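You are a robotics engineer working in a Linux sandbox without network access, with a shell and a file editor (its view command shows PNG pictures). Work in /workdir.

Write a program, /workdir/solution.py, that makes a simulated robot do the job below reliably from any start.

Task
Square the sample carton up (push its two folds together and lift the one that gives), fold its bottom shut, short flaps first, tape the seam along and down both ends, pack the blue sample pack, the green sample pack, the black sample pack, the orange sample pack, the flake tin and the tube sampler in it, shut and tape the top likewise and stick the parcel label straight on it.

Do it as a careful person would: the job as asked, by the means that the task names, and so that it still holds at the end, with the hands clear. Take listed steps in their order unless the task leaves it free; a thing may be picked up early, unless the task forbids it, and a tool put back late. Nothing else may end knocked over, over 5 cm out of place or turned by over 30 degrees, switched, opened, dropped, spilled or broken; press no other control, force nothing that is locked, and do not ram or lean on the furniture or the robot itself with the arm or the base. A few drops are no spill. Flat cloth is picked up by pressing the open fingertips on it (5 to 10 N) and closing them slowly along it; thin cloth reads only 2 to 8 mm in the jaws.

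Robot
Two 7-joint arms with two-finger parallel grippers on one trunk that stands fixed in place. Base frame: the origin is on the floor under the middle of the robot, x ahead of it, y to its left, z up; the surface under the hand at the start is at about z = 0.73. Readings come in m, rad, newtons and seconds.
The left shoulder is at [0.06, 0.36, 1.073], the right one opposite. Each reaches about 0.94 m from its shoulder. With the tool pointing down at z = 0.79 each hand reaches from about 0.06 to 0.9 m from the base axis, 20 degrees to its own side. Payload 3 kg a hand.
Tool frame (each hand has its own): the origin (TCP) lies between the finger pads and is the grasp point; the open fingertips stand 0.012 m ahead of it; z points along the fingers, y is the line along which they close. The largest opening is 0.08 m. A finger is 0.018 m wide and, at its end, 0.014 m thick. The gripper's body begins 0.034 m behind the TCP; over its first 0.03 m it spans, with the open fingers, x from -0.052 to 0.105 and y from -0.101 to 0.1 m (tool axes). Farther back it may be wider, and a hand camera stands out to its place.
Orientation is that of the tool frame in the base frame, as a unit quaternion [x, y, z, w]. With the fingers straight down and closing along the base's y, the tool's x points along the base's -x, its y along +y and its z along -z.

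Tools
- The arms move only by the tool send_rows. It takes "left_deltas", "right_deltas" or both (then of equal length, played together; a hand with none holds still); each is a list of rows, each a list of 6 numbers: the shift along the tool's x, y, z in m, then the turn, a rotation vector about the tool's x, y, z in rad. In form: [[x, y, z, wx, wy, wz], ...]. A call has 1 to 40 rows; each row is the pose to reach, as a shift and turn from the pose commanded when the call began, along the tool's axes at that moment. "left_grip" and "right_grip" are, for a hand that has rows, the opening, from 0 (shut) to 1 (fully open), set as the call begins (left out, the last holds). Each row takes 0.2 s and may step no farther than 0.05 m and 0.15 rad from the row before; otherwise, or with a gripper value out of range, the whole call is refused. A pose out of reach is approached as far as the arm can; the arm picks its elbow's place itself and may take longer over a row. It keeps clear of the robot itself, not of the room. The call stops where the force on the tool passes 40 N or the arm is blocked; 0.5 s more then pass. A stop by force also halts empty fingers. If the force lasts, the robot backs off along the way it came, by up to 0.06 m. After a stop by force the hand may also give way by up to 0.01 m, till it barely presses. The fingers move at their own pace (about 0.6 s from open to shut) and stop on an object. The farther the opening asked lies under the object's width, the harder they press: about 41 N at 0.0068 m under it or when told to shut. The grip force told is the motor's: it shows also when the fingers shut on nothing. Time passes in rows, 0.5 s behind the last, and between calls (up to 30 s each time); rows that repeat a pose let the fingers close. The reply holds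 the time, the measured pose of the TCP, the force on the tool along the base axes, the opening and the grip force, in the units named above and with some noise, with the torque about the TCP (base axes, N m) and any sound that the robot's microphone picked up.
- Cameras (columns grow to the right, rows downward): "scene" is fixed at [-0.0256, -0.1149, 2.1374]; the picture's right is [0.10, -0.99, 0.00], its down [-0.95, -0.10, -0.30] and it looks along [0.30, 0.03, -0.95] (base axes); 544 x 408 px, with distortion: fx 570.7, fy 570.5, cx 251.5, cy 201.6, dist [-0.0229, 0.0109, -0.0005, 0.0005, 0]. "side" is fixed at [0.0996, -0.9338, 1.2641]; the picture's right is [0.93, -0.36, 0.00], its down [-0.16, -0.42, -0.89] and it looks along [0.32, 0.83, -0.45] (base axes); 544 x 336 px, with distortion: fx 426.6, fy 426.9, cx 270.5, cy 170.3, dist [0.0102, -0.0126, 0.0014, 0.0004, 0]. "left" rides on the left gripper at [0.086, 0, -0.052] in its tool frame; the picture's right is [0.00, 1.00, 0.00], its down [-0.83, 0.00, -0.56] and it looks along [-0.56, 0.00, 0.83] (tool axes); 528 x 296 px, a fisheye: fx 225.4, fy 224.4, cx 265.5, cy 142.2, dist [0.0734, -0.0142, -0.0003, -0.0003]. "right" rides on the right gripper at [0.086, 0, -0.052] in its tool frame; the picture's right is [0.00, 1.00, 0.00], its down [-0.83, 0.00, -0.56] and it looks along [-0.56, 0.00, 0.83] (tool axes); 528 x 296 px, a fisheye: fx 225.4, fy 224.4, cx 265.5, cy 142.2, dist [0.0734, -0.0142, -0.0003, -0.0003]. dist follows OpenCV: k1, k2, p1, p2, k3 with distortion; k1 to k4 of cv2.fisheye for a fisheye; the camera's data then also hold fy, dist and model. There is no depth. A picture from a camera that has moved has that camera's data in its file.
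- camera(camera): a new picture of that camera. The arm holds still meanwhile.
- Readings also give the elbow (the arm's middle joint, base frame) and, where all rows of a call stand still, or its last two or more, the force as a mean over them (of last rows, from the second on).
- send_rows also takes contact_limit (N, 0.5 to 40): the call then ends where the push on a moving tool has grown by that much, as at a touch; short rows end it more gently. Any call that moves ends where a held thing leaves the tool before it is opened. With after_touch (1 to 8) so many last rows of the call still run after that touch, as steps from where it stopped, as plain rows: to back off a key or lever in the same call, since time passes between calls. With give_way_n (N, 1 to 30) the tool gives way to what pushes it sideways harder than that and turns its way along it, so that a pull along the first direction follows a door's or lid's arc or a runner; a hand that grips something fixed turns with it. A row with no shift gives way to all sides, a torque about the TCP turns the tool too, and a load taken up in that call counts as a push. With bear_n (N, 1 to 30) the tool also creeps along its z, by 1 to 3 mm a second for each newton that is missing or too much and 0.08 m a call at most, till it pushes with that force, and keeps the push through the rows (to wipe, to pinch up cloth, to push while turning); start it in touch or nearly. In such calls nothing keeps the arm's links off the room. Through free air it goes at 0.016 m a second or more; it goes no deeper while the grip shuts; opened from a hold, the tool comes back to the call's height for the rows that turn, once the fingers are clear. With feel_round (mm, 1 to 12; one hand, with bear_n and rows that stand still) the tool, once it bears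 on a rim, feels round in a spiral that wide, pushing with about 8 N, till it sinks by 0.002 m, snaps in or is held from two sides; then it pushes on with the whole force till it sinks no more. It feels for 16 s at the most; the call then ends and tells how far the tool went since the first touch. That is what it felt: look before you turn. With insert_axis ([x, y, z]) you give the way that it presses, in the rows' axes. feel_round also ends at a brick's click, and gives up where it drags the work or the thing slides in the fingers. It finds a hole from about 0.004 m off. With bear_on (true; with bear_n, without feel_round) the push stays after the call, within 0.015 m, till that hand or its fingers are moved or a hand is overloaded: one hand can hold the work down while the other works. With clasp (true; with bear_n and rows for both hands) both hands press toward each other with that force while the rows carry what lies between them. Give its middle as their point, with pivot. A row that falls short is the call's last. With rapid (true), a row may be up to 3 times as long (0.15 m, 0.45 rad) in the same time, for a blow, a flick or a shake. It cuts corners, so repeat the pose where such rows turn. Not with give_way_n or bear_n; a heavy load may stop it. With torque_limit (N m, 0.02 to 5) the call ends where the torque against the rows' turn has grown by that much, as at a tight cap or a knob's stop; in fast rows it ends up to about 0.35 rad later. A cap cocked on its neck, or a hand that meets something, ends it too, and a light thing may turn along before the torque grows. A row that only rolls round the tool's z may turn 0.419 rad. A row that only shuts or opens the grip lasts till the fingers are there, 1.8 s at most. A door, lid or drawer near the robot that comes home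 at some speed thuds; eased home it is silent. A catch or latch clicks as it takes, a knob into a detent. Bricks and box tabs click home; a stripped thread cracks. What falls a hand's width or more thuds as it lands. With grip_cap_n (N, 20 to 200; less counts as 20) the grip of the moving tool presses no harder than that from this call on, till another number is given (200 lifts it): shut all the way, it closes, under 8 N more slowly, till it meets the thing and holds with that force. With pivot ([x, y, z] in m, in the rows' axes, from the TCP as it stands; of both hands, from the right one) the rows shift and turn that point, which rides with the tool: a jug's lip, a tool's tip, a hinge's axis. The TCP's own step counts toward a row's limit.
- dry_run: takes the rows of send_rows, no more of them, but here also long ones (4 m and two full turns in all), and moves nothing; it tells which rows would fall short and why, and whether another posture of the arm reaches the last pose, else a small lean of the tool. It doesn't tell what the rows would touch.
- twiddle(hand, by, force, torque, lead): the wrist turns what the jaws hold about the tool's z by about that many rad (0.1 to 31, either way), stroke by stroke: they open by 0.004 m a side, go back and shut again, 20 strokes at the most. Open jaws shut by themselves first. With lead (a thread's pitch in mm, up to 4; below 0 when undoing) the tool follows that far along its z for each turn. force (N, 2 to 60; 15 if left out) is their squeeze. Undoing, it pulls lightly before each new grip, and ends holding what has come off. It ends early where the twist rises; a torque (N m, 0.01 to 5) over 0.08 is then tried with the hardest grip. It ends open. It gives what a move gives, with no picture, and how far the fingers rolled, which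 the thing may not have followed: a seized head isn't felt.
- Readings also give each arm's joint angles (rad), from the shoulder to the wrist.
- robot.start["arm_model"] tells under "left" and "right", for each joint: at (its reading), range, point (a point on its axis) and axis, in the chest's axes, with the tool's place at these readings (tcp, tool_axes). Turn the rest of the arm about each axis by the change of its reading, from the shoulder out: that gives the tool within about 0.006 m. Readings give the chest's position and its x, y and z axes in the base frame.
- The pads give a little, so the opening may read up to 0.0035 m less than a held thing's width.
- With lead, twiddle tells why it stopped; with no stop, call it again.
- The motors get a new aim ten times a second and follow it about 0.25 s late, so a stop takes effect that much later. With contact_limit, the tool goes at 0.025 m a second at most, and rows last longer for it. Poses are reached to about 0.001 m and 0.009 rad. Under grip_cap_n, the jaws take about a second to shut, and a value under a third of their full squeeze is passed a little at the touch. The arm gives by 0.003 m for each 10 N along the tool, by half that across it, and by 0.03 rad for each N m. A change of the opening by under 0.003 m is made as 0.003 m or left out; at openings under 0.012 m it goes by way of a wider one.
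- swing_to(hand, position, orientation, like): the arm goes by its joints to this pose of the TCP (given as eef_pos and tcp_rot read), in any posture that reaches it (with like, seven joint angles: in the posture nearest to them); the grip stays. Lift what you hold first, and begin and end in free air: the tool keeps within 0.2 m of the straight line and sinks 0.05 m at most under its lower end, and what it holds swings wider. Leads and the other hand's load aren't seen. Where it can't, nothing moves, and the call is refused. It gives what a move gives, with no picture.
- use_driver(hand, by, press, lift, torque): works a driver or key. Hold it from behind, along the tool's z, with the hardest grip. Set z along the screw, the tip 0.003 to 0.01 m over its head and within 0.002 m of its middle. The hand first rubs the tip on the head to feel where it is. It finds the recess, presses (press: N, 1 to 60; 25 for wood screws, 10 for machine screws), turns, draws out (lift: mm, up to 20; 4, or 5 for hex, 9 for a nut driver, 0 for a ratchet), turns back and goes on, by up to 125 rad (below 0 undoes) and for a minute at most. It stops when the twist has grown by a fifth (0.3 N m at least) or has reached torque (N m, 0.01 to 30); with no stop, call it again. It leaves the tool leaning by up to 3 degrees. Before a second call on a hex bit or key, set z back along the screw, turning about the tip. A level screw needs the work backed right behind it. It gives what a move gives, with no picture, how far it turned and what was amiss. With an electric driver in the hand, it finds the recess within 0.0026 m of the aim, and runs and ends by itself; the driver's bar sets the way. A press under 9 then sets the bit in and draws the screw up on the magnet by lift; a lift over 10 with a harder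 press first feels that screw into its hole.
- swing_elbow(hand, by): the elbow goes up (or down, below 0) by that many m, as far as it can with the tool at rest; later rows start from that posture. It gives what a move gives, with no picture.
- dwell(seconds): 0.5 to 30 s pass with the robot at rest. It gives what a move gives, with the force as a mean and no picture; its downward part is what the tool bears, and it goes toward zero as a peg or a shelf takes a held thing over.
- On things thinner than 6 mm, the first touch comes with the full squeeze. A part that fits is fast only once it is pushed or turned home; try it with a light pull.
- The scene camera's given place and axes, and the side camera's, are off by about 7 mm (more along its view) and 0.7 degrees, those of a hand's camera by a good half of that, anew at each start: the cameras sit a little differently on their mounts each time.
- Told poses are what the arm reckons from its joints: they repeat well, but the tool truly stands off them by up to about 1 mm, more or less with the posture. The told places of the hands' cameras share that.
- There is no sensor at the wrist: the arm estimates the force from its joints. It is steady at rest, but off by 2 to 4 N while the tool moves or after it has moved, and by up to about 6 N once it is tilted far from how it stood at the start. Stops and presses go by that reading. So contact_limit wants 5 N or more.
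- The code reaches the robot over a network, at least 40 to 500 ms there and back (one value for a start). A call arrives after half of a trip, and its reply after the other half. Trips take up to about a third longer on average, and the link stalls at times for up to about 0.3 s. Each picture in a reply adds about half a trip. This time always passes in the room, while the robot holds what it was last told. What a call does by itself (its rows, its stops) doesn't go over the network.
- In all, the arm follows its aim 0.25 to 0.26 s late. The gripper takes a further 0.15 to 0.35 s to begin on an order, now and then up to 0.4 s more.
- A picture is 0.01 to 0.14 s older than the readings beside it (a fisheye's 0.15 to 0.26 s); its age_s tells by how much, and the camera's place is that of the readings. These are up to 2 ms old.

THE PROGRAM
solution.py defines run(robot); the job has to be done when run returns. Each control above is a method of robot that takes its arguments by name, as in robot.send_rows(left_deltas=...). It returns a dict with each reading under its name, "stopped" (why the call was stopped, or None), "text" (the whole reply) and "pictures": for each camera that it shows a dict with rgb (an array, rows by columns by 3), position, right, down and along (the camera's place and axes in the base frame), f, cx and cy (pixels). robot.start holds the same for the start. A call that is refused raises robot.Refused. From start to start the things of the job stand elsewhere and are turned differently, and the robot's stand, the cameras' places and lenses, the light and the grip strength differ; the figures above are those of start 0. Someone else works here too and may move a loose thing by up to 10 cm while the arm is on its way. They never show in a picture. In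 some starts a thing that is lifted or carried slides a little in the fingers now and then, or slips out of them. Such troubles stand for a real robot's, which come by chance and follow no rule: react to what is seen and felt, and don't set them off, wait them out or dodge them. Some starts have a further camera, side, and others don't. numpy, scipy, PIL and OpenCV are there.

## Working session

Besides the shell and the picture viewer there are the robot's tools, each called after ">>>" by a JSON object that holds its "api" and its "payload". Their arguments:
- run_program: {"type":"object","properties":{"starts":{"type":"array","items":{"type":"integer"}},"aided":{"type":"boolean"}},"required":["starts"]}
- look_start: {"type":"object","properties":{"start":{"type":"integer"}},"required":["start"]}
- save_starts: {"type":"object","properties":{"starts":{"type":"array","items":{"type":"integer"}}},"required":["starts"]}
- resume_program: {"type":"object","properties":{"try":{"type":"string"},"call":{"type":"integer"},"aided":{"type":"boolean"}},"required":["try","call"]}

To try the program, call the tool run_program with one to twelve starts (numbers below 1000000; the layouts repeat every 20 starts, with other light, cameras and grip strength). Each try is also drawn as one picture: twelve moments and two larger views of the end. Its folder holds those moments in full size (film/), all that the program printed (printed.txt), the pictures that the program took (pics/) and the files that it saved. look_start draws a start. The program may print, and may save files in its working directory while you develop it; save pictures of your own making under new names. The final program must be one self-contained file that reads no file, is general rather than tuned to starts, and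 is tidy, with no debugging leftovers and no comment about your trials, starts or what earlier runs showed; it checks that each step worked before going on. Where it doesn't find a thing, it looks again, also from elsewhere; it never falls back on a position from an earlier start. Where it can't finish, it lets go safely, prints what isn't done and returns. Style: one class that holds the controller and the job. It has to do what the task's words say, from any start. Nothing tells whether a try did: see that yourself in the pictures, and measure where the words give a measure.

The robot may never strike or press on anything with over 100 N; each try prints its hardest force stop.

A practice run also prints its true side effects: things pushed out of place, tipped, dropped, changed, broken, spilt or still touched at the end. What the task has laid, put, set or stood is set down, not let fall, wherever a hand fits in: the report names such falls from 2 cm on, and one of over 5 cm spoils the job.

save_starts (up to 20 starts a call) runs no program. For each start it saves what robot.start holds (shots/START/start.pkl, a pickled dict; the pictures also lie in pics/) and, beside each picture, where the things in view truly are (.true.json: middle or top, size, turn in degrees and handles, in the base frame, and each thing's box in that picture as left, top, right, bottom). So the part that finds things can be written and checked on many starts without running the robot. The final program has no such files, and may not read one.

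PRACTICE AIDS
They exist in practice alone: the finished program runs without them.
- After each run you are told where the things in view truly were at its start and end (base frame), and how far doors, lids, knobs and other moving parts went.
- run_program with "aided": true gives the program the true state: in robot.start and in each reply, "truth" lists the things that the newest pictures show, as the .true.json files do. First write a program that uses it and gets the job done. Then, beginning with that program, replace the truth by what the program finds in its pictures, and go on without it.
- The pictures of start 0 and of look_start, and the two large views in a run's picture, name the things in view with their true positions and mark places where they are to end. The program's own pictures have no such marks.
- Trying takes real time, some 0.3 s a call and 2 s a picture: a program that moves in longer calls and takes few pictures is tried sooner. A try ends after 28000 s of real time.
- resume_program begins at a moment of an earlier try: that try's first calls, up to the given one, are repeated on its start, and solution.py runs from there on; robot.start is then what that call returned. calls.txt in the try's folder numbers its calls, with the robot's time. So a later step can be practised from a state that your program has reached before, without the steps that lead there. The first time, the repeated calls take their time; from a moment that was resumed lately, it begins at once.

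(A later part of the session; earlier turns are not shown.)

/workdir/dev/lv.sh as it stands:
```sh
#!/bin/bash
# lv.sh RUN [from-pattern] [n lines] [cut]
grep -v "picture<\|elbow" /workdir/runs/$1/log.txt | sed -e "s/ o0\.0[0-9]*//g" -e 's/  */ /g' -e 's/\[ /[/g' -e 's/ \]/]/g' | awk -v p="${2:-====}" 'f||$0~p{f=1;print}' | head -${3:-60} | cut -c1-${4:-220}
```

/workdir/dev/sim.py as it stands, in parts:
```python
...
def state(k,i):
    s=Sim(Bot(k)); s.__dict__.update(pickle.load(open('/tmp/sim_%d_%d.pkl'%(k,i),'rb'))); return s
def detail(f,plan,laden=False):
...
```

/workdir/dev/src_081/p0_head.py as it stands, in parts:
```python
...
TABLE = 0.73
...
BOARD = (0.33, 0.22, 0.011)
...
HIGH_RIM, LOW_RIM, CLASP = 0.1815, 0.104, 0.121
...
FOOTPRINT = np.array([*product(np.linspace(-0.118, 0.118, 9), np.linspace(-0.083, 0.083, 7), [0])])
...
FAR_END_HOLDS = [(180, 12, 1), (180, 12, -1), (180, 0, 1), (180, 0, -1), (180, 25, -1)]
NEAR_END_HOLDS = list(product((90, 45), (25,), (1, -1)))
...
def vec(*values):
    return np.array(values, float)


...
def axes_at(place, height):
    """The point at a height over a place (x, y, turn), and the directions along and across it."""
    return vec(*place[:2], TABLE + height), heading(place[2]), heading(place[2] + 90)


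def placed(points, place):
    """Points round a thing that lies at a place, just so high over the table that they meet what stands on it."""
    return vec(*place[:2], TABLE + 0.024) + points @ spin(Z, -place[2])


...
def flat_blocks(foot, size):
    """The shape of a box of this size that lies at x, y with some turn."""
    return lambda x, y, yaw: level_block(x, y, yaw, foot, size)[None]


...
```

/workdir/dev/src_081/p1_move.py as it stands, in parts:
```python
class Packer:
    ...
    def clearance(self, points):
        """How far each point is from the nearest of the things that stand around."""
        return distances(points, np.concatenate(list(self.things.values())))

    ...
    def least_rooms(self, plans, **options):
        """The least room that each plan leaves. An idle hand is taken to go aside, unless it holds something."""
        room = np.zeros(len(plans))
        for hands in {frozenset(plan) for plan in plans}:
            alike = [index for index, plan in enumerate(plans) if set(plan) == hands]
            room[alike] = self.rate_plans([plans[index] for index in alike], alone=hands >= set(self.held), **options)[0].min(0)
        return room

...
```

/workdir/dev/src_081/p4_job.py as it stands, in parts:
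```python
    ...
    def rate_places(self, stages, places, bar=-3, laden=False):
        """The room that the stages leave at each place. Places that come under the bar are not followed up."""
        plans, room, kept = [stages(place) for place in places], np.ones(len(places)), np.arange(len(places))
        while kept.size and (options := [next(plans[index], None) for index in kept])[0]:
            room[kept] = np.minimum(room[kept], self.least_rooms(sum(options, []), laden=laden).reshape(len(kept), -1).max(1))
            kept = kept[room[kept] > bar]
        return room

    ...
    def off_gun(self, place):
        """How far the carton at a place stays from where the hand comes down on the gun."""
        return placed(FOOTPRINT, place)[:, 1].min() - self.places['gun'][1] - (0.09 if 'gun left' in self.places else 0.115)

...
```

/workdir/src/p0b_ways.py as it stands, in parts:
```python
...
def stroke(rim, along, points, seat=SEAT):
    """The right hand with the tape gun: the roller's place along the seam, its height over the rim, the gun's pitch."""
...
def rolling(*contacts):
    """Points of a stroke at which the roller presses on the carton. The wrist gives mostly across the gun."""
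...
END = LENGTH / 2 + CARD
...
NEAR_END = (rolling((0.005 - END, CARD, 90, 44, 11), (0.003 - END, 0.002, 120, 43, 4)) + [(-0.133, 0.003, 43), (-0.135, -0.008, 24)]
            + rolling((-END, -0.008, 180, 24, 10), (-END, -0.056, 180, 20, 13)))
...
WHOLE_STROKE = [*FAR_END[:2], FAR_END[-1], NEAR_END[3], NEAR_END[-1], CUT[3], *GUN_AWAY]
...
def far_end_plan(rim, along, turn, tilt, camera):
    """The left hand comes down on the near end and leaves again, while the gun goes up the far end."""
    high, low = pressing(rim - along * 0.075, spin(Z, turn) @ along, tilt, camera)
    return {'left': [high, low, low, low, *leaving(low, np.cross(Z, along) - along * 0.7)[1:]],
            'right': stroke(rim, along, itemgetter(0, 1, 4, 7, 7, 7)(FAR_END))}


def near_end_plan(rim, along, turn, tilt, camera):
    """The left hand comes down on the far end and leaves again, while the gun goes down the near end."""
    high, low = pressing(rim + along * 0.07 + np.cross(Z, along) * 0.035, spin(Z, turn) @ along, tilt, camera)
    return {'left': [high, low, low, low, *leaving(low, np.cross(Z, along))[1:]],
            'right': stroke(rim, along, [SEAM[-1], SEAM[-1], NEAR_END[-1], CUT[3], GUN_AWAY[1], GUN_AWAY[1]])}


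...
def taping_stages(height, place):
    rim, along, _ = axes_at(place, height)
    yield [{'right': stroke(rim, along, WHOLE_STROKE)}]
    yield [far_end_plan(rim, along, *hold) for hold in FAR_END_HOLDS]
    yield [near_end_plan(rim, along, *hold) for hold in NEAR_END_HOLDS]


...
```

View /workdir/v/a.png

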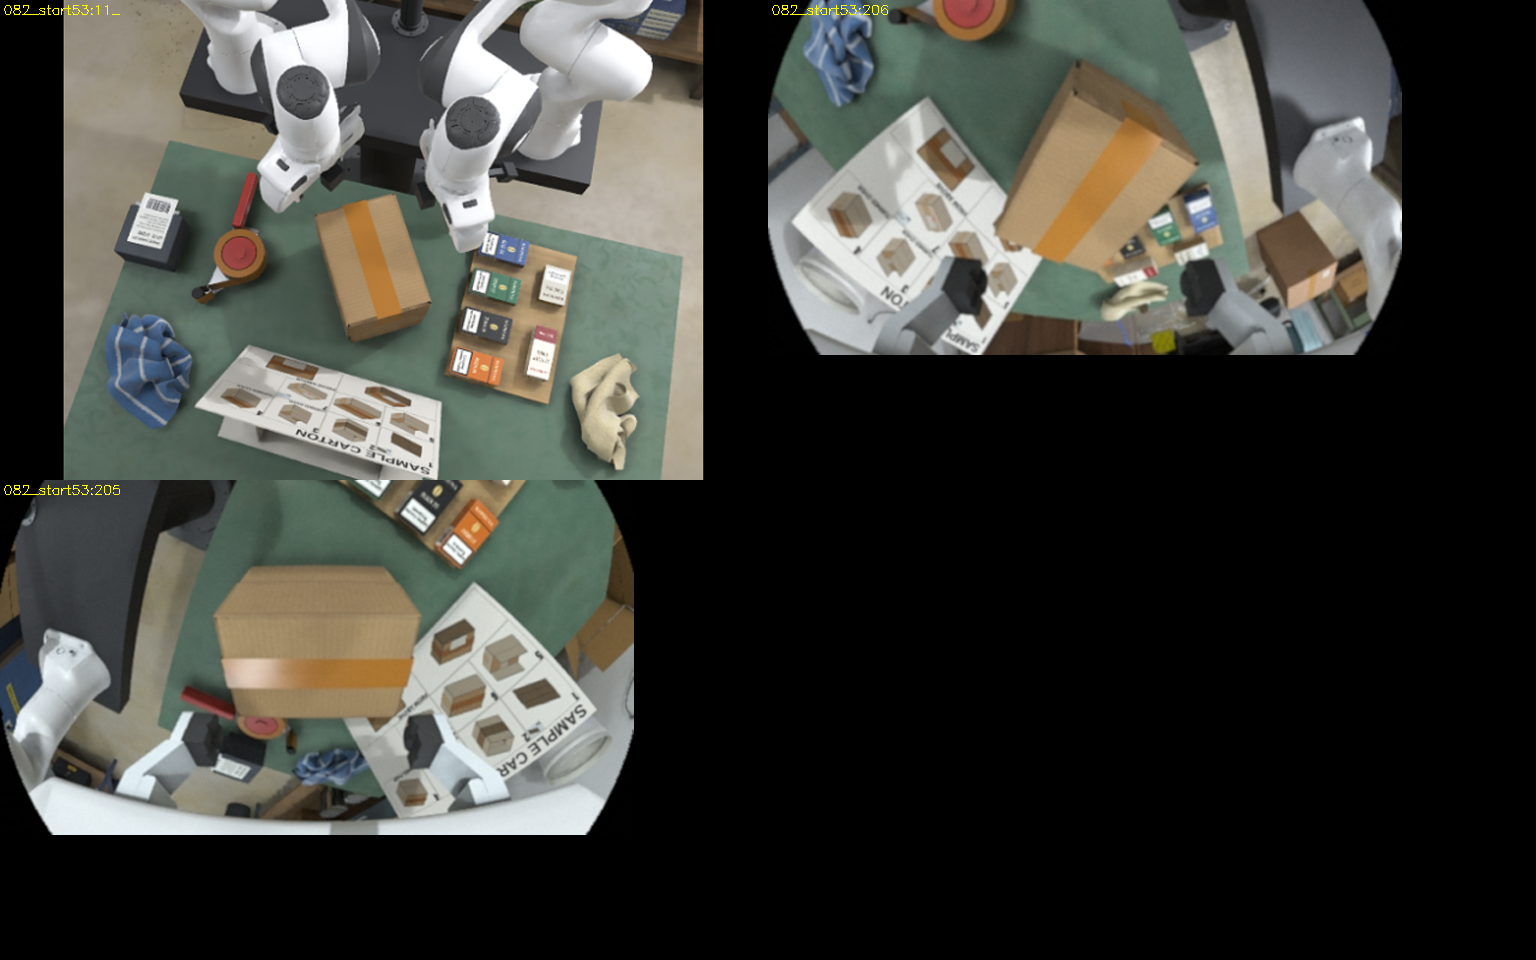

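```bash
cd /workdir && sed -n 120,200p dev/sim.py; cat > /tmp/g2.py <<'E'
import sys; ks=list(map(int,sys.argv[1:])); sys.argv=['x']
exec(open('/workdir/dev/sim.py').read())
for k in ks:
  for i,rim in ((5,HIGH_RIM),(16,LOW_RIM)):
    s=state(k,0); s.places['gun left']=s.places['gun']
    if i>10: s.things.update({'board':flat_blocks(TABLE,BOARD)(*s.places['board'])})
    else: del s.places['gun left']
    b,g=s.places['board'],s.places['gun']
    grid=np.array([*product(b[0]+np.arange(-0.075,0.08,0.025),np.arange(b[1]-0.21,g[1]+0.14,-0.025),range(-20,95,10))])
    grid=grid[[s.off_gun(p)>0 and s.clearance(placed(FOOTPRINT,p)).min()>0.02 for p in grid]]
    out='%d %d bx %.2f:'%(k,i,b[0])
    for p in (38,30,25,20):
        NEAR_END[3]=(-0.135,-0.008,p+3); NEAR_END[-1],=rolling((-END,-0.056,180,p,13))
        WHOLE_STROKE[3:5]=NEAR_END[3],NEAR_END[-1]
        r=s.rate_places(partial(taping_stages,rim),grid,-0.2,True); j=r.argmax()
        out+='  p%d %.2f (%d) %s'%(p,r[j],(r>0.3).sum(),grid[j].round(2))
    print(out,flush=True)
E
(python3 /tmp/g2.py 0 2 8 > /tmp/o1 &  python3 /tmp/g2.py 1 5 9 > /tmp/o2; wait); cat /tmp/o1 /tmp/o2
```

```text
        try: ok=s.attempt(*step)
        except SystemExit: ok=False
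        bad=['%s %.0f %s %s'%(kind,v*1000,t,w) for kind,(v,t,w) in s.worst.items() if v<LIMIT[kind]]
        ev=[e for e in dict.fromkeys(s.events) if SHOW or not e.startswith(('swing','place'))]
        if i>=first and (bad or ev): out.append('  %d: %s'%(i,'; '.join(ev+bad)))
        if i>=first-1: pickle.dump({a:b for a,b in s.__dict__.items() if a not in('robot','troubles')},open('/tmp/sim_%d_%d.pkl'%(k,i),'wb'))
        if not ok: break
    return '## %d %s cpu %.0f slides %d\n'%(k,'ok' if ok else 'FAILED %d'%i,time.process_time()-t0,s.slides)+''.join(o+'\n' for o in out)
def state(k,i):
    s=Sim(Bot(k)); s.__dict__.update(pickle.load(open('/tmp/sim_%d_%d.pkl'%(k,i),'rb'))); return s
def detail(f,plan,laden=False):
    tr={}
    for h,way in plan.items():
        room,post,t=f.rate(h,[way],SEEDS,laden); room=room.min(0); q=post[0]; o=[]; tr[h]=t[:,0]; lo,hi=f.arms[h]['range'].T
        for (p,a) in way:
            q,sl=f.solve(h,p[None],a[None],q,False); sl=np.where(sl,f.freedom(h,q),-2); b=f.balls(h,q)[0]; g=f.clearance(b)-f.radii(h,laden)
            o.append('%.2fq%d/%s:%.0f'%(sl[0],np.minimum(q[0]-lo,hi-q[0]).argmin()+1,NAMES[g.argmin()],g.min()*1000))
        print('  ',h,round(room[0],2),' '.join(o))
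    if len(tr)==2:
        o=[]
        for l,r in zip(tr['left'],tr['right']):
            g=np.linalg.norm(l[:,None]-r[None],axis=2)-f.radii('right',laden)-f.radii('left')[:,None]; a,b=np.unravel_index(g.argmin(),g.shape); o.append('%s-%s:%.0f'%(NAMES[a],NAMES[b],g.min()*1000))
        print('   ',*o)
LIMIT=dict(arms=0.002,thing=-0.002,joint=0.002); VERBOSE=SHOW=False
if __name__=='__main__' and sys.argv[0].endswith('sim.py'):
    a=sys.argv[1:]; first,last=0,99
    VERBOSE='-v' in a; SHOW='-p' in a; a=[x for x in a if x not in('-v','-p')]
    if a[0]=='-s': first,last=map(int,a[1].split('-')); a=a[2:]
    ks=[k for x in a for k in range(int(x.split('-')[0]),int(x.split('-')[-1])+1)]
    from multiprocessing import Pool
    with Pool(2) as p:
        for r in p.imap(partial(main,first=first,last=last),ks): print(r,end='',flush=True)
0 5 bx 0.38:  p38 0.38 (2) [ 0.41 -0.04 50.  ]  p30 0.12 (0) [ 0.46 -0.07 30.  ]  p25 0.04 (0) [  0.46   0.01 -10.  ]  p20 0.03 (0) [ 0.46 -0.04 30.  ]
0 16 bx 0.38:  p38 0.14 (0) [ 0.41 -0.07 30.  ]  p30 0.11 (0) [ 0.36 -0.12 70.  ]  p25 0.11 (0) [ 0.36 -0.12 70.  ]  p20 0.11 (0) [ 0.36 -0.12 70.  ]
2 5 bx 0.39:  p38 0.19 (0) [ 0.39 -0.03 50.  ]  p30 0.00 (0) [ 0.44 -0.    0.  ]  p25 0.00 (0) [0.39 0.02 0.  ]  p20 0.00 (0) [0.42 0.02 0.  ]
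2 16 bx 0.39:  p38 0.07 (0) [ 0.34 -0.05 70.  ]  p30 0.07 (0) [ 0.34 -0.05 70.  ]  p25 0.07 (0) [ 0.34 -0.05 70.  ]  p20 0.07 (0) [ 0.34 -0.05 70.  ]
8 5 bx 0.38:  p38 0.68 (10) [ 0.43 -0.01 40.  ]  p30 0.62 (4) [ 0.43 -0.01 40.  ]  p25 0.26 (0) [  0.46   0.01 -10.  ]  p20 0.19 (0) [ 0.46 -0.01 30.  ]
8 16 bx 0.38:  p38 0.40 (4) [ 0.38 -0.01 40.  ]  p30 0.26 (0) [ 0.43 -0.04 30.  ]  p25 0.23 (0) [ 0.43 -0.01 30.  ]  p20 0.22 (0) [ 0.43 -0.01 30.  ]
1 5 bx 0.43:  p38 0.59 (2) [ 0.41 -0.03 40.  ]  p30 0.30 (0) [  0.46   0.02 -10.  ]  p25 0.15 (0) [  0.46  -0.   -10.  ]  p20 0.00 (0) [0.41 0.02 0.  ]
1 16 bx 0.43:  p38 0.23 (0) [ 0.38 -0.03 40.  ]  p30 0.16 (0) [ 0.38 -0.03 60.  ]  p25 0.10 (0) [0.41 0.05 0.  ]  p20 0.13 (0) [0.41 0.05 0.  ]
5 5 bx 0.38:  p38 0.22 (0) [ 0.43 -0.08 30.  ]  p30 0.04 (0) [ 0.43 -0.05 30.  ]  p25 0.00 (0) [  0.43  -0.03 -10.  ]  p20 -0.13 (0) [  0.45  -0.03 -10.  ]
5 16 bx 0.38:  p38 0.10 (0) [ 0.35 -0.15 70.  ]  p30 0.10 (0) [ 0.35 -0.15 70.  ]  p25 0.10 (0) [ 0.35 -0.15 70.  ]  p20 0.10 (0) [ 0.35 -0.15 70.  ]
9 5 bx 0.65:  p38 1.00 (83) [0.57 0.07 0.  ]  p30 1.00 (78) [0.57 0.07 0.  ]  p25 1.00 (75) [0.6  0.07 0.  ]  p20 1.00 (72) [0.6  0.07 0.  ]
9 16 bx 0.65:  p38 0.40 (76) [ 0.57 -0.03 20.  ]  p30 0.40 (73) [ 0.57 -0.03 20.  ]  p25 0.40 (70) [ 0.57 -0.03 20.  ]  p20 0.40 (69) [ 0.57 -0.03 20.  ]
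```

```bash
cd /workdir && cat > /tmp/g3.py <<'E'
import sys; sys.argv=['x']
exec(open('/workdir/dev/sim.py').read())
def show(k,low,pl,p):
    s=state(k,0); rim=LOW_RIM if low else HIGH_RIM
    del s.things['gun']
    if low: s.things.update({'board':flat_blocks(TABLE,BOARD)(*s.places['board'])})
    NEAR_END[3]=(-0.135,-0.008,p+3); NEAR_END[-1],=rolling((-END,-0.056,180,p,13))
    WHOLE_STROKE[3:5]=NEAR_END[3],NEAR_END[-1]
    pl=vec(*pl); r,al,_=axes_at(pl,rim); print(k,low,pl,p,'leaf',s.places['leaflet'],'gun',s.places['gun'],'board',s.places['board'])
    detail(s,{'right':stroke(r,al,WHOLE_STROKE)},True)
    print('    ',[ (s.least_rooms(x,laden=True).round(2)) for x in taping_stages(rim,pl)])
for a in ((0,0,(0.41,-0.04,50),20),(0,0,(0.46,-0.04,30),20),(0,0,(0.46,0.01,-10),20),(0,1,(0.41,-0.07,30),20),(0,1,(0.36,-0.12,70),20),(2,0,(0.44,0,0),20),(2,1,(0.34,-0.05,70),20),(5,0,(0.43,-0.05,30),20),(1,0,(0.46,0,-10),20),(1,0,(0.41,-0.03,40),20)): show(*a)
E
python3 /tmp/g3.py; grep -n "ball\|BALL" dev/notes* 2>/dev/null | head
```

```text
0 0 [ 0.41 -0.04 50.  ] 20 leaf [ 0.618 -0.046  8.   ] gun [ 0.398 -0.35   3.   ] board [ 0.384  0.244 -1.   ]
   right -1.04 1.00q7/h16:147 1.00q2/h16:2 1.00q4/h16:124 1.00q4/g1:144 1.00q4/g1:103 1.00q4/g1:96 1.00q4/g1:98 1.00q4/g1:246
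     [array([-1.04]), array([-0.24, -0.24,  0.35,  0.35, -0.84]), array([-0.92, -0.92, -0.92, -0.92])]
0 0 [ 0.46 -0.04 30.  ] 20 leaf [ 0.618 -0.046  8.   ] gun [ 0.398 -0.35   3.   ] board [ 0.384  0.244 -1.   ]
   right 0.01 1.00q7/g1:92 1.00q2/h16:-8 1.00q4/g1:117 0.21q4/g1:144 0.40q4/g1:103 0.82q4/g1:96 0.53q4/g1:98 0.80q4/g1:246
     [array([0.01]), array([0.01, 0.01, 0.01, 0.01, 0.01]), array([0.4 , 0.28, 0.4 , 0.4 ])]
0 0 [  0.46   0.01 -10.  ] 20 leaf [ 0.618 -0.046  8.   ] gun [ 0.398 -0.35   3.   ] board [ 0.384  0.244 -1.   ]
   right -2.0 1.00q4/g1:81 1.00q5/g0:-9 1.00q4/g1:108 -2.00q5/g1:136 0.26q5/h0:99 0.57q4/g1:96 0.43q4/g1:98 0.30q5/g1:225
     [array([-2.]), array([0.01, 0.01, 0.01, 0.01, 0.01]), array([-2., -2., -2., -2.])]
0 1 [ 0.41 -0.07 30.  ] 20 leaf [ 0.618 -0.046  8.   ] gun [ 0.398 -0.35   3.   ] board [ 0.384  0.244 -1.   ]
   right -1.24 1.00q4/g0:98 1.00q2/h16:2 1.00q4/g1:77 0.03q4/g1:67 0.36q4/h0:21 0.54q4/g1:18 0.28q4/g1:20 0.15q4/g1:168
     [array([-1.24]), array([0.35, 0.35, 0.35, 0.35, 0.35]), array([-1.14, -1.14, -1.14, -1.14])]
0 1 [ 0.36 -0.12 70.  ] 20 leaf [ 0.618 -0.046  8.   ] gun [ 0.398 -0.35   3.   ] board [ 0.384  0.244 -1.   ]
   right 0.4 1.00q6/h16:108 1.00q2/g1:3 1.00q6/g1:77 1.00q4/h7:36 1.00q4/h7:11 1.00q4/g1:18 1.00q4/g1:20 1.00q4/g1:169
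     [array([0.4]), array([ 0.08,  0.12, -0.41,  0.26,  0.18]), array([ 0.  ,  0.  ,  0.13, -2.  ])]
2 0 [0.44 0.   0.  ] 20 leaf [ 0.621  0.106 -9.319] gun [ 0.424 -0.327  5.617] board [0.394 0.255 2.294]
   right 0.0 1.00q4/g1:88 1.00q4/g0:-4 1.00q4/g1:117 0.00q4/g1:144 0.08q4/h0:99 0.51q4/g1:96 0.27q4/g1:98 0.30q5/g1:243
     [array([0.]), array([0.18, 0.18, 0.18, 0.18, 0.18]), array([0., 0., 0., 0.])]
2 1 [ 0.34 -0.05 70.  ] 20 leaf [ 0.621  0.106 -9.319] gun [ 0.424 -0.327  5.617] board [0.394 0.255 2.294]
   right 0.33 1.00q6/h16:115 1.00q2/g1:3 1.00q4/g1:77 1.00q4/g1:67 1.00q4/g1:26 1.00q4/g1:18 1.00q4/g1:20 1.00q4/g1:170
     [array([0.33]), array([-0.07, -0.07,  0.17,  0.25, -0.02]), array([-0.81, -0.83,  0.04,  0.04])]
5 0 [ 0.43 -0.05 30.  ] 20 leaf [ 0.602 -0.027  3.238] gun [ 0.432 -0.398  3.153] board [0.378 0.21  1.472]
   right -0.41 1.00q7/g1:112 1.00q2/h16:-5 1.00q4/h16:134 0.00q4/g1:144 0.14q4/h0:100 0.56q4/g1:96 0.29q4/g1:98 0.63q4/g1:246
     [array([-0.41]), array([0.13, 0.13, 0.13, 0.13, 0.13]), array([-0.29, -0.29, -0.29, -0.29])]
1 0 [  0.46   0.   -10.  ] 20 leaf [ 0.629  0.067 -1.713] gun [ 0.486 -0.327  6.165] board [ 0.433  0.26  -0.105]
   right 0.15 1.00q4/g1:91 1.00q5/g0:-0 1.00q4/g1:121 0.15q5/g1:144 0.17q5/h0:99 0.42q4/g1:96 0.29q4/g1:98 0.30q5/g1:236
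     [array([0.15]), array([0.3, 0.3, 0.3, 0.3, 0.3]), array([-2., -2., -2., -2.])]
1 0 [ 0.41 -0.03 40.  ] 20 leaf [ 0.629  0.067 -1.713] gun [ 0.486 -0.327  6.165] board [ 0.433  0.26  -0.105]
   right -1.14 1.00q7/h16:150 1.00q2/h16:11 1.00q4/h16:137 0.35q4/g1:144 0.51q4/g1:103 0.88q4/g1:96 0.62q4/g1:98 0.92q4/g1:246
     [array([-1.14]), array([0.3 , 0.64, 0.41, 0.41, 0.62]), array([-1.01, -1.01, -1.01, -1.01])]
```

```bash
cd /workdir && dev/lv.sh 081_start40 "^#52[0-9] " 24 250; grep -n "^places" runs/081_start40/log.txt
```

```text
#520 1101s hold_shut<tape_seam l p[0.3318 -0.1118 0.9037] F[-1. 0.5 1.9] 
#521 1103s hold_shut<tape_seam l p[0.3319 -0.1111 0.8973] F[-0.8 -1.1 1.2] 
#522 1104s hold_shut<tape_seam l p[0.3325 -0.1111 0.8906] F[-1.1 -0.6 4.5] 
 T bT=53 fT=52 lT=88 c=[0.28,-0.015,0.782],70.0,90
#523 1105s hold_shut<tape_seam l p[0.3318 -0.1112 0.8819] F[-0.9 0.5 3.6] 
 T bT=62 fT=60
#524 1106s hold_shut<tape_seam l p[0.332 -0.112 0.8746] F[-2.2 0.8 5.1] 
 T bT=68 fT=67
#525 1108s hold_shut<tape_seam l p[0.3318 -0.1117 0.8654] F[-1.2 1. 6.] 
 T bT=75 fT=75 lT=89 c=[0.28,-0.014,0.782],70.0,90
#526 1109s hold_shut<tape_seam l p[0.3314 -0.1118 0.8565] F[-1.6 1.6 6.] 
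 T bT=83 fT=82
#527 1112s bear<hold_shut<tape_seam l p[0.3319 -0.1117 0.847] F[-5.8 7.9 21.7] 
 T bT=90 fT=90 lT=90 c=[0.28,-0.015,0.782],70.0,90 pack0+1=0.050,-0.001,0.749,y3,t0 pack1+1=0.054,-0.006,0.772,y-0,t0 pler2-1=-0.029,0.003,0.799,y-1,t7
 T gun=[0.416,0.138,1.073],68.0,90,inhand[0.0578-0.0003-0.0022]
seam [0.3557 -0.0405 71.075 89.2245 90. 90. 90. 90. 0.104] -0.001 -0.003 -0.463
seam [0.3579 -0.0412 70.3929 89.2245 90. 90. 90. 90. 0.104]
#529 1115s feel_roller<tape_seam l p[0.3319 -0.1118 0.847] F[-5.7 7.7 21.7] r p[0.4306 0.0366 1.0433] F[4.5 -0.6 -0.1] g38 M[-0.06 -0.92 0.21] 
#530 1118s feel_roller<tape_seam l p[0.3319 -0.1118 0.847] F[-5.6 7.8 21.8] r p[0.4301 0.0363 1.0274] F[6. -1.3 -0.6] g38 M[-0.16 -0.74 0.26] stopped in row 11 (right hand): the force on the tool changed by as much as was asked; the commanded pose no
roller 0.002
#531 1120s roll<feel_roller<tape_seam l p[0.3319 -0.1119 0.847] F[-5.7 7.1 21.3] r p[0.4172 0.1311 1.0391] F[4.7 -1.5 0.6] g38 M[-0.38 -0.83 0.3] 
#532 1122s roll<roll_on_wall<tape_seam l p[0.3319 -0.1119 0.847] F[-5.5 7.1 21.4] r p[0.4179 0.1333 0.9494] F[6.6 0.5 -0.3] g38 M[-0.17 -0.79 0.2] 
#533 1124s roll<roll_on_wall<tape_seam l p[0.332 -0.1127 0.847] F[-4.5 5.6 21.4] r p[0.4082 0.1038 0.9527] F[6.6 6.1 -0.3] g37 M[-0.28 -0.63 -0.73] heard: rip
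 T in=[0.357,-0.043,0.738]
108:places 303 [ 0.4558 -0.0658 10.    ] 0.62
158:places 435 [ 0.4615 -0.0669 10.6808] 0.796
189:places 435 [ 0.4592 -0.0677 11.5403] 1.058
219:places 303 [ 0.4058 -0.0408 40.    ] 0.377
244:places 303 [ 0.4056 -0.04   40.6323] 0.655
355:places 228 [ 0.4308 -0.0908 20.    ] 0.289
379:places 228 [ 0.4329 -0.0898 21.0478] 0.543
441:places 388 [ 0.4308 -0.0658 80.    ] 0.618
462:places 388 [ 0.4323 -0.0653 78.6069] 0.858
485:places 127 [ 0.4308 -0.1158 90.    ] 0.62
506:places 127 [ 0.4295 -0.1145 89.8065] 1.3
571:places 127 [ 0.4326 -0.1124 90.18  ] 1.15
605:places 127 [ 0.4326 -0.1122 90.0839] 1.15
639:places 127 [ 0.4325 -0.1122 90.0927] 1.15
675:places 127 [ 0.4327 -0.1085 89.4897] 1.15
705:places 127 [ 0.4326 -0.1087 89.5393] 1.15
738:places 127 [ 0.43   -0.1118 89.6034] 1.15
782:places 127 [ 0.4293 -0.1124 89.6572] 1.15
822:places 127 [ 0.4321 -0.1096 89.9902] 1.15
853:places 404 [ 0.4058 -0.1158 90.    ] 0.514
874:places 404 [ 0.4041 -0.1177 89.8804] 0.771
924:places 319 [ 0.3558 -0.0408 70.    ] 0.134
946:places 319 [ 0.3557 -0.0405 71.075 ] 0.408
1025:places 319 [ 0.3543 -0.0422 71.5577] 0.177
1095:places 319 [ 0.355  -0.0429 71.5282] 0.197
```

```bash
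cd /workdir && cat > /tmp/g4.py <<'E'
import sys; sys.argv=['x']
exec(open('/workdir/dev/sim.py').read())
def show(k,low,pl,p):
    s=state(k,0); rim=LOW_RIM if low else HIGH_RIM
    del s.things['gun']
    if low: s.things.update({'board':flat_blocks(TABLE,BOARD)(*s.places['board'])})
    NEAR_END[3]=(-0.135,-0.008,p+3); NEAR_END[-1],=rolling((-END,-0.056,180,p,13))
    WHOLE_STROKE[3:5]=NEAR_END[3],NEAR_END[-1]
    pl=vec(*pl); r,al,_=axes_at(pl,rim); print(k,low,pl,p,'offgun %.3f'%s.off_gun(pl), 'foot %.3f'%s.clearance(placed(FOOTPRINT,pl)).min())
    rr=[ (s.least_rooms(x,laden=True).round(2)) for x in taping_stages(rim,pl)]
    print('    ',rr)
    detail(s,far_end_plan(r,al,*FAR_END_HOLDS[rr[1].argmax()]),True)
    detail(s,near_end_plan(r,al,*NEAR_END_HOLDS[rr[2].argmax()]),True)
for a in ((0,0,(0.38,-0.06,70),16),(0,0,(0.41,-0.06,60),16),(0,0,(0.36,-0.06,80),16),(0,1,(0.36,-0.1,70),16),(5,0,(0.38,-0.12,70),16)): show(*a)
E
python3 /tmp/g4.py
```

```text
0 0 [ 0.38 -0.06 70.  ] 16 offgun 0.036 foot 0.024
     [array([1.]), array([-1.83, -1.83, -1.  , -1.  , -2.24]), array([0.23, 0.28, 0.44, 0.3 ])]
   left 0.27 0.55q7/h0:317 0.27q7/h6:233 0.27q7/h6:233 0.27q7/h6:233 0.30q7/h6:291 1.00q7/h0:318
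   right 1.0 1.00q6/h16:157 1.00q2/h16:30 1.00q6/h16:84 1.00q6/h16:121 1.00q6/h16:121 1.00q6/h16:121
    h16-a5:-39 h16-a5:-33 h16-a4:9 h14-h0:3 h16-elbow:12 h0-h6:3
   left 0.44 1.00q4/h13:254 0.48q4/h13:162 0.48q4/h13:162 0.48q4/h13:162 0.44q4/h13:242 0.52q4/h13:312
   right 1.0 1.00q4/g1:156 1.00q4/g1:156 1.00q4/h7:79 1.00q4/g1:96 1.00q6/g1:246 1.00q6/g1:246
    h0-g0:111 h0-g1:109 h0-g1:154 h0-g0:120 h12-g0:179 h0-g0:338
0 0 [ 0.41 -0.06 60.  ] 16 offgun 0.032 foot 0.024
     [array([0.3]), array([-1.54, -1.54, -0.63, -0.63, -2.12]), array([0.39, 0.39, 0.52, 0.52])]
   left 0.3 0.30q7/h0:307 0.30q7/h6:235 0.30q7/h6:235 0.30q7/h6:235 0.30q7/h6:292 0.30q7/h0:308
   right 0.3 1.00q7/h16:146 1.00q2/h16:0 1.00q6/h16:66 1.00q6/h16:109 1.00q6/h16:109 1.00q6/h16:109
    h16-a5:-27 h16-a5:-28 h16-a4:13 h14-h0:3 h16-elbow:38 h0-g0:28
   left 0.74 1.00q4/h6:237 0.73q4/h13:162 0.73q4/h13:162 0.73q4/h13:162 0.76q4/h13:242 1.00q4/h6:265
   right 0.52 1.00q4/g1:156 1.00q4/g1:156 1.00q4/h16:87 1.00q4/g1:96 1.00q4/g1:246 1.00q4/g1:246
    h0-g0:111 h0-g1:109 h0-g1:154 h0-g0:120 h12-g0:179 h0-g0:340
0 0 [ 0.36 -0.06 80.  ] 16 offgun 0.045 foot 0.024
     [array([1.]), array([-1.95, -1.95, -1.56, -1.56, -1.94]), array([0.11, 0.18, 0.17, 0.2 ])]
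   left 0.3 0.30q7/h6:316 0.37q7/h6:228 0.37q7/h6:228 0.37q7/h6:228 0.30q7/h6:291 1.00q7/h0:320
   right 1.0 1.00q6/h16:171 1.00q2/g1:47 1.00q6/h16:104 1.00q6/h16:130 1.00q6/h16:130 1.00q6/h16:130
    h16-a5:-56 h16-a5:-44 h16-a5:-1 h14-h0:3 h16-elbow:-19 h0-h6:-26
   left 0.2 0.84q4/h12:284 0.20q4/h0:195 0.20q4/h0:195 0.20q4/h0:195 0.25q4/h12:270 0.23q4/upper:303
   right 1.0 1.00q6/g1:156 1.00q6/g1:156 1.00q4/h7:79 1.00q4/g1:96 1.00q6/g1:246 1.00q6/g1:246
    h13-g0:100 h13-g0:72 h6-g1:154 h13-g0:101 h13-g0:128 h13-g0:316
0 1 [ 0.36 -0.1  70.  ] 16 offgun -0.004 foot 0.024
     [array([0.4]), array([-0.03, -0.03, -0.42,  0.27,  0.15]), array([ 0.03,  0.07,  0.11, -2.  ])]
   left 1.0 1.00q4/h0:239 1.00q4/h0:154 1.00q4/h0:154 1.00q4/h0:154 1.00q4/h0:213 1.00q4/h0:294
   right 0.4 1.00q6/h16:106 1.00q2/g1:3 1.00q6/h16:64 1.00q6/g1:77 1.00q6/g1:77 1.00q6/g1:77
    h16-a5:7 h16-elbow:-1 h16-a4:51 a0-g2:-1 h16-elbow:33 h6-h6:3
   left 0.11 0.42q4/h13:211 0.15q6/h13:123 0.15q6/h13:123 0.15q6/h13:123 0.32q4/h13:186 0.11q4/h13:263
   right 0.53 1.00q4/g1:79 1.00q4/g1:79 1.00q4/h16:7 1.00q4/g1:18 1.00q4/g1:169 1.00q4/g1:169
    h0-g0:111 a1-g0:103 h0-g1:154 h0-g0:120 h12-g0:179 h0-g0:338
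5 0 [ 0.38 -0.12 70.  ] 16 offgun 0.024 foot 0.024
     [array([1.]), array([-1.3 , -1.3 , -1.3 , -1.3 , -1.33]), array([0.46, 0.49, 0.4 , 0.3 ])]
   left 0.26 0.30q7/h0:303 0.49q7/h13:227 0.49q7/h13:227 0.49q7/h13:227 0.79q7/h13:286 0.26q7/h0:320
   right 1.0 1.00q6/h16:154 1.00q6/h16:25 1.00q6/h16:78 1.00q6/h16:108 1.00q6/h16:108 1.00q6/h16:108
    h16-elbow:-46 h16-elbow:-48 h16-elbow:8 a0-g2:-3 h16-elbow:-47 h0-h5:3
   left 0.49 1.00q4/h0:286 0.78q4/h0:196 0.78q4/h0:196 0.78q4/h0:196 1.00q4/h0:270 0.49q4/h12:334
   right 1.0 1.00q4/g1:156 1.00q4/g1:156 1.00q4/h7:72 1.00q4/g1:96 1.00q6/g1:246 1.00q6/g1:246
    h6-g0:51 h6-g1:50 h6-g1:103 h6-g0:58 h6-g0:131 h6-g0:279
```

```bash
cd /workdir && dev/lv.sh 081_start40 "^#534 " 14 420; dev/lv.sh 081_start40 "^#579 " 8 420; grep -n -B4 "TROUBLE packing the blue" runs/081_start40/log.txt | cut -c1-420
```

```text
#534 1127s roll<roll_on_wall<tape_seam l p[0.332 -0.1128 0.847] F[-4.4 5. 20.8] r p[0.4068 0.1004 1.0063] F[7.8 4.7 -1.4] g38 M[-0.29 -0.66 -0.65] heard: snap, rip, rip
#535 1130s roll<tape_seam l p[0.332 -0.1128 0.847] F[-4.7 5.5 22.8] r p[0.3973 0.0744 1.0242] F[5.9 0.7 1.5] g38 M[-0.28 -0.59 -0.09] 
#536 1132s roll<tape_seam l p[0.332 -0.1129 0.8469] F[-4.5 5.7 23.2] r p[0.3785 0.0216 1.0258] F[7.1 1.1 10.9] g38 M[-0.05 -0.61 -0.21] right hand out of reach, approached as far as the arm can: row 10 (row 10: the arm would meet the other arm; short by 0.003 m and 0.0 rad) / heard: rip, rip
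TROUBLE taping the top a pose was out of reach
#537 1135s back_off<back_off l p[0.3295 -0.1186 0.912] F[-1.5 1.3 -2.1] r p[0.3787 0.0214 1.0258] F[6.4 0.8 10.9] g38 M[-0.11 -0.52 -0.17] 
#538 1137s back_off<back_off r p[0.3958 0.0238 1.082] F[4.9 -0.8 -1.7] g38 M[-0.25 -0.6 0.33] 
#539 1139s rise<park<approach l p[0.3303 -0.1192 1.0706] F[-0.3 0.6 -1.6] 
 T rT=90
#540 1144s glide<park<approach l p[0.4216 0.5008 1.0928] F[-2.6 -0.3 -0.2] 
#541 1148s glide<approach<put_gun_back r p[0.3553 -0.3603 1.1075] F[1. 0. -1.6] g38 M[-0. 0.43 0.2] heard: snap
#542 1152s put_gun_back<back_off<back_off r p[0.3732 -0.3632 0.7872] F[1.6 0.2 -2.3] g38 M[0.02 0.36 0.09] 
#543 1158s put_gun_back<back_off<back_off r p[0.3587 -0.3633 0.7565] F[1.4 1.4 -1.3] g38 M[-0.07 0.44 0.09] stopped in row 23 (right hand): the force on the tool changed by as much as was asked; the commanded pose now lies on the row's line, as far along as the tool got
#544 1160s squeeze<release<put_gun_back r p[0.3585 -0.3622 0.7566] F[2.9 -0.5 0.5] 
 T pack0+1=0.049,0.001,0.749,y4,t0 pack0-1=-0.035,-0.002,0.748,y1,t7 pack1+1=0.053,-0.003,0.772,y1,t0 pack1-1=-0.032,0.000,0.771,y-2,t7 tin2+1=0.044,-0.000,0.795,y1,t0 pler2-1=-0.029,0.005,0.799,y1,t7
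#579 1230s roll<roll_on_wall<tape_seam l p[0.3322 -0.1147 0.8471] F[-3.3 3.5 22.1] r p[0.4052 0.0981 1.0065] F[7.7 4.7 -0.5] g38 M[-0.49 -0.76 -0.91] heard: snap, rip, rip
#580 1232s roll<tape_seam l p[0.3322 -0.1147 0.8471] F[-3.4 3.7 22.3] r p[0.3967 0.0729 1.0245] F[6.7 1.8 1.9] g38 M[-0.16 -0.67 -0.11] heard: rip
#581 1235s roll<tape_seam l p[0.3322 -0.1147 0.847] F[-3.1 3.3 22.1] r p[0.3793 0.0237 1.026] F[6. 1.8 12.] g38 M[-0.05 -0.71 -0.23] right hand out of reach, approached as far as the arm can: row 10 (row 10: the arm would meet the other arm; short by 0.008 m and 0.017 rad) / heard: rip
TROUBLE taping the top a pose was out of reach
#582 1238s back_off<back_off l p[0.3291 -0.121 0.9132] F[-0.7 0.4 -1.] r p[0.3796 0.0235 1.026] F[5.2 1.8 12.7] g38 M[-0.04 -0.72 -0.17] 
#583 1240s back_off<back_off r p[0.3965 0.0262 1.0813] F[5.3 -1. -1.3] g38 M[-0.33 -0.68 0.35] 
#584 1242s rise<park<approach l p[0.3299 -0.122 1.0714] F[-2.1 0.8 0.] 
#585 1247s glide<park<approach l p[0.4193 0.5003 1.0951] F[-2.1 2. -1.2] 
542-#281 600s draw_goods<take_goods<pack  l p[0.2549 0.211  0.7784] F[3.5 0.5 5.3] o0.0139 
543-#282 601s draw_goods<take_goods<pack  l p[0.2541 0.2119 0.8372] F[ 0.5  2.  -0.6] o0.0139 
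544-rank ('left', 0) [0.3264 0.3793 1.     0.0111]
545-#283 602s glide<approach<take_goods  l p[0.1891 0.2056 0.9215] F[ 0.   0.6 -0.3] o0.0794 left hand out of reach, approached as far as the arm can: row 3 (row 3: the arm would meet the robot's body; short by 0.006 m and 0.0 rad)
546:TROUBLE packing the blue sample pack a pose was out of reach
```

```bash
cd /workdir && for r in 081_start42 081_start41 081_start58; do echo "#### $r"; dev/lv.sh $r "^==== 1 " 22 330; done
```

```text
#### 081_start42
==== 1 squaring the carton up
rank (array([0.35 , -0.0048, -90.1218, 2.]), 'right', -12) [0.1028 0.0389 0.0499 -0.0431]
rank (270,) [0.3891 0.3 0.1928 -2.7258]
#10 18s glide<rise<park r p[0.3593 -0.2327 1.0799] F[-0.8 1.2 -0.4] 
 T fT=0
#11 21s glide<park<approach r p[0.4196 -0.5006 1.1001] F[-1.8 0.2 0.] 
#12 23s glide<rise<swing l p[0.3579 0.0638 1.0805] F[-1.4 -0.4 1.4] 
#13 26s swing<approach<begin l p[0.2794 0.0201 1.1406] F[0.4 -0.2 -0.4] 
#14 29s swing<approach<begin l p[0.2773 -0.0787 0.8589] F[-0.5 0.2 -0.1] 
#15 33s swing<approach<begin r p[0.4807 -0.1804 1.1402] F[-1.8 -0.6 0.2] 
#16 36s swing<approach<begin r p[0.4807 -0.0788 0.8592] F[-1.2 0.4 -0.6] 
#17 37s approach<begin<drag l p[0.2778 -0.0786 0.8589] F[-0.4 0.8 -0.7] r p[0.4808 -0.079 0.8591] F[-0.2 0.5 -0.4] 
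carton [0.3799 0. -90.0126 1.9999] 0.409
carton [0.3768 -0.0012 -90.0508 2.0001] 0.53 [0.3768 -0.0012 -90.0508 2.0001] 0.53
#20 41s drag<make_room<square_up l p[0.2775 -0.0787 0.7612] F[0.6 -0.7 0.4] r p[0.4803 -0.0787 0.7619] F[-1.2 0.6 1.9] 
#21 45s bear<drag<make_room l p[0.2775 -0.0791 0.7557] F[-0.2 0.8 8.1] 
#22 48s bear<drag<make_room r p[0.4809 -0.0792 0.7555] F[-3.7 -1.6 8.9] 
#23 50s drag<make_room<square_up l p[0.2489 -0.084 0.7554] F[5.1 1.6 8.2] r p[0.4523 -0.0838 0.7557] F[-0.5 1.2 5.2] 
 T in=[0.307,-0.004,0.813]
#24 52s drag<make_room<square_up l p[0.2488 -0.0837 0.81] F[0.5 -1.3 0.4] r p[0.4511 -0.0853 0.8118] F[-0.8 1.2 -1.] 
 T in=[0.307,-0.004,0.814]
rank (60,) [1. 0.6196 0.2289 -1.4969]
#### 081_start41
==== 1 squaring the carton up
rank (array([0.4165, -0.0009, -92.9659, 2.]), 'right', -12) [0.3238 0.3297 0.2842 0.2065]
rank (180,) [0.2696 0.0816 -0.005 -2.6037]
#10 14s glide<approach<begin l p[0.4486 0.0247 0.8592] F[-0.5 -0.1 0.1] r p[0.4375 -0.1782 0.8593] F[0.7 -1.2 -1.3] 
 T fT=0
carton [0.4469 0.0025 -92.8328 1.9998] 0.471
carton [0.4477 -0.0054 -93.9108 2.0001] 0.533 [0.4477 -0.0054 -93.9108 2.0001] 0.533
#13 17s drag<make_room<square_up l p[0.4476 0.0231 0.7633] F[-1. -0.5 0.2] r p[0.4374 -0.1776 0.7623] F[1.2 -0.8 0.2] 
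#14 20s bear<drag<make_room l p[0.4479 0.0232 0.7531] F[-3.4 1.5 8.2] 
#15 23s bear<drag<make_room r p[0.438 -0.1781 0.7555] F[0.1 -0.4 8.9] 
#16 26s drag<make_room<square_up l p[0.4192 0.0194 0.7533] F[1.1 2.5 6.4] r p[0.4088 -0.1818 0.7555] F[4.1 -0.9 7.3] 
 T c=[0.421,-0.001,0.732],-93.0,0 in=[0.377,0.001,0.813]
#17 27s drag<make_room<square_up l p[0.417 0.0205 0.8117] F[-0.1 -0.3 -0.2] r p[0.4062 -0.1813 0.811] F[1. 0.4 -0.5] 
 T in=[0.376,0.001,0.813]
rank (90,) [1. 0.7076 1. -1.4969]
#18 29s glide<approach<begin l p[0.4117 0.047 0.9964] F[-0.9 -0.7 -0.3] r p[0.411 -0.2076 0.9957] F[0.8 -1.4 -0.7] 
carton [0.4185 -0.0005 -93.0091 2.0007] 0.935
carton [0.4185 -0.0005 -93.0103 2.0007] 0.935
rank (array([0.4185, -0.0005, -93.0091, 2.0007]), 'right', -12) [0.33 -0.4496 -3.5232 -3.9667]
#21 32s glide<approach<square_up l p[0.4245 0.1291 0.8638] F[-2. -0.2 -0.8] r p[0.4047 -0.2856 0.868] F[2. 0. -0.6] 
 T rw=2
carton [0.4185 -0.0007 -92.9988 2.0004] 0.562
#### 081_start58
==== 1 squaring the carton up
rank (array([0.565 , 0.0941, -90.0718, 2.]), 'right', -12) [0.5353 0.5725 0.5246 0.5217]
rank (180,) [0.9366 -0.4961 -0.575 -1.6432]
#10 16s glide<approach<begin l p[0.5806 0.1204 0.8597] F[1.5 0.5 -1.3] r p[0.5808 -0.0821 0.8595] F[1.2 1.5 -0.6] 
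 T bT=0
carton [0.5804 0.099 -89.9148 1.9996] 0.738
#13 18s drag<make_room<square_up l p[0.5801 0.1199 0.7618] F[0.3 -1.8 0.5] r p[0.5805 -0.0818 0.7629] F[-0.5 -0.3 1.7] 
#14 21s bear<drag<make_room l p[0.5804 0.12 0.7534] F[0.8 -0.6 6.] 
 T fT=0 in=[0.536,0.1,0.813]
#15 24s bear<drag<make_room r p[0.58 -0.0818 0.7558] F[-0.7 0.2 7.] 
#16 26s drag<make_room<square_up l p[0.5668 0.1152 0.7534] F[3.7 1.8 6.3] r p[0.567 -0.0864 0.7557] F[5.8 2.4 5.8] 
 T fB=0 c=[0.568,0.095,0.732],-90.0,0 in=[0.523,0.095,0.813]
#17 28s drag<make_room<square_up l p[0.5638 0.1151 0.8102] F[1.1 -1.5 0.2] r p[0.5652 -0.087 0.8117] F[1.3 1.9 -0.8] 
 T c=[0.567,0.095,0.732],-90.0,0 in=[0.522,0.095,0.813]
rank (120,) [1. 1. 1. -1.4969]
#18 30s glide<approach<begin l p[0.5015 0.1248 0.9953] F[0.7 1. -0.8] r p[0.5031 -0.0959 0.9968] F[-0.2 0.6 -0.1] 
carton [0.567 0.0969 -89.8486 2.] 0.867
carton [0.567 0.0969 -89.8509 2.] 0.867
rank (array([0.567 , 0.0969, -89.8486, 2.]), 'right', -12) [0.5269 -0.2644 -3.7966 -4.7854]
#21 34s glide<approach<square_up l p[0.566 0.2247 0.8621] F[2.8 -0.7 -0.7] r p[0.5647 -0.1901 0.8668] F[1.4 1.8 -0.3] 
carton [0.5672 0.0969 -89.7353 2.] 0.51
carton [0.5685 0.0935 -89.8212 2.] 0.648
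```

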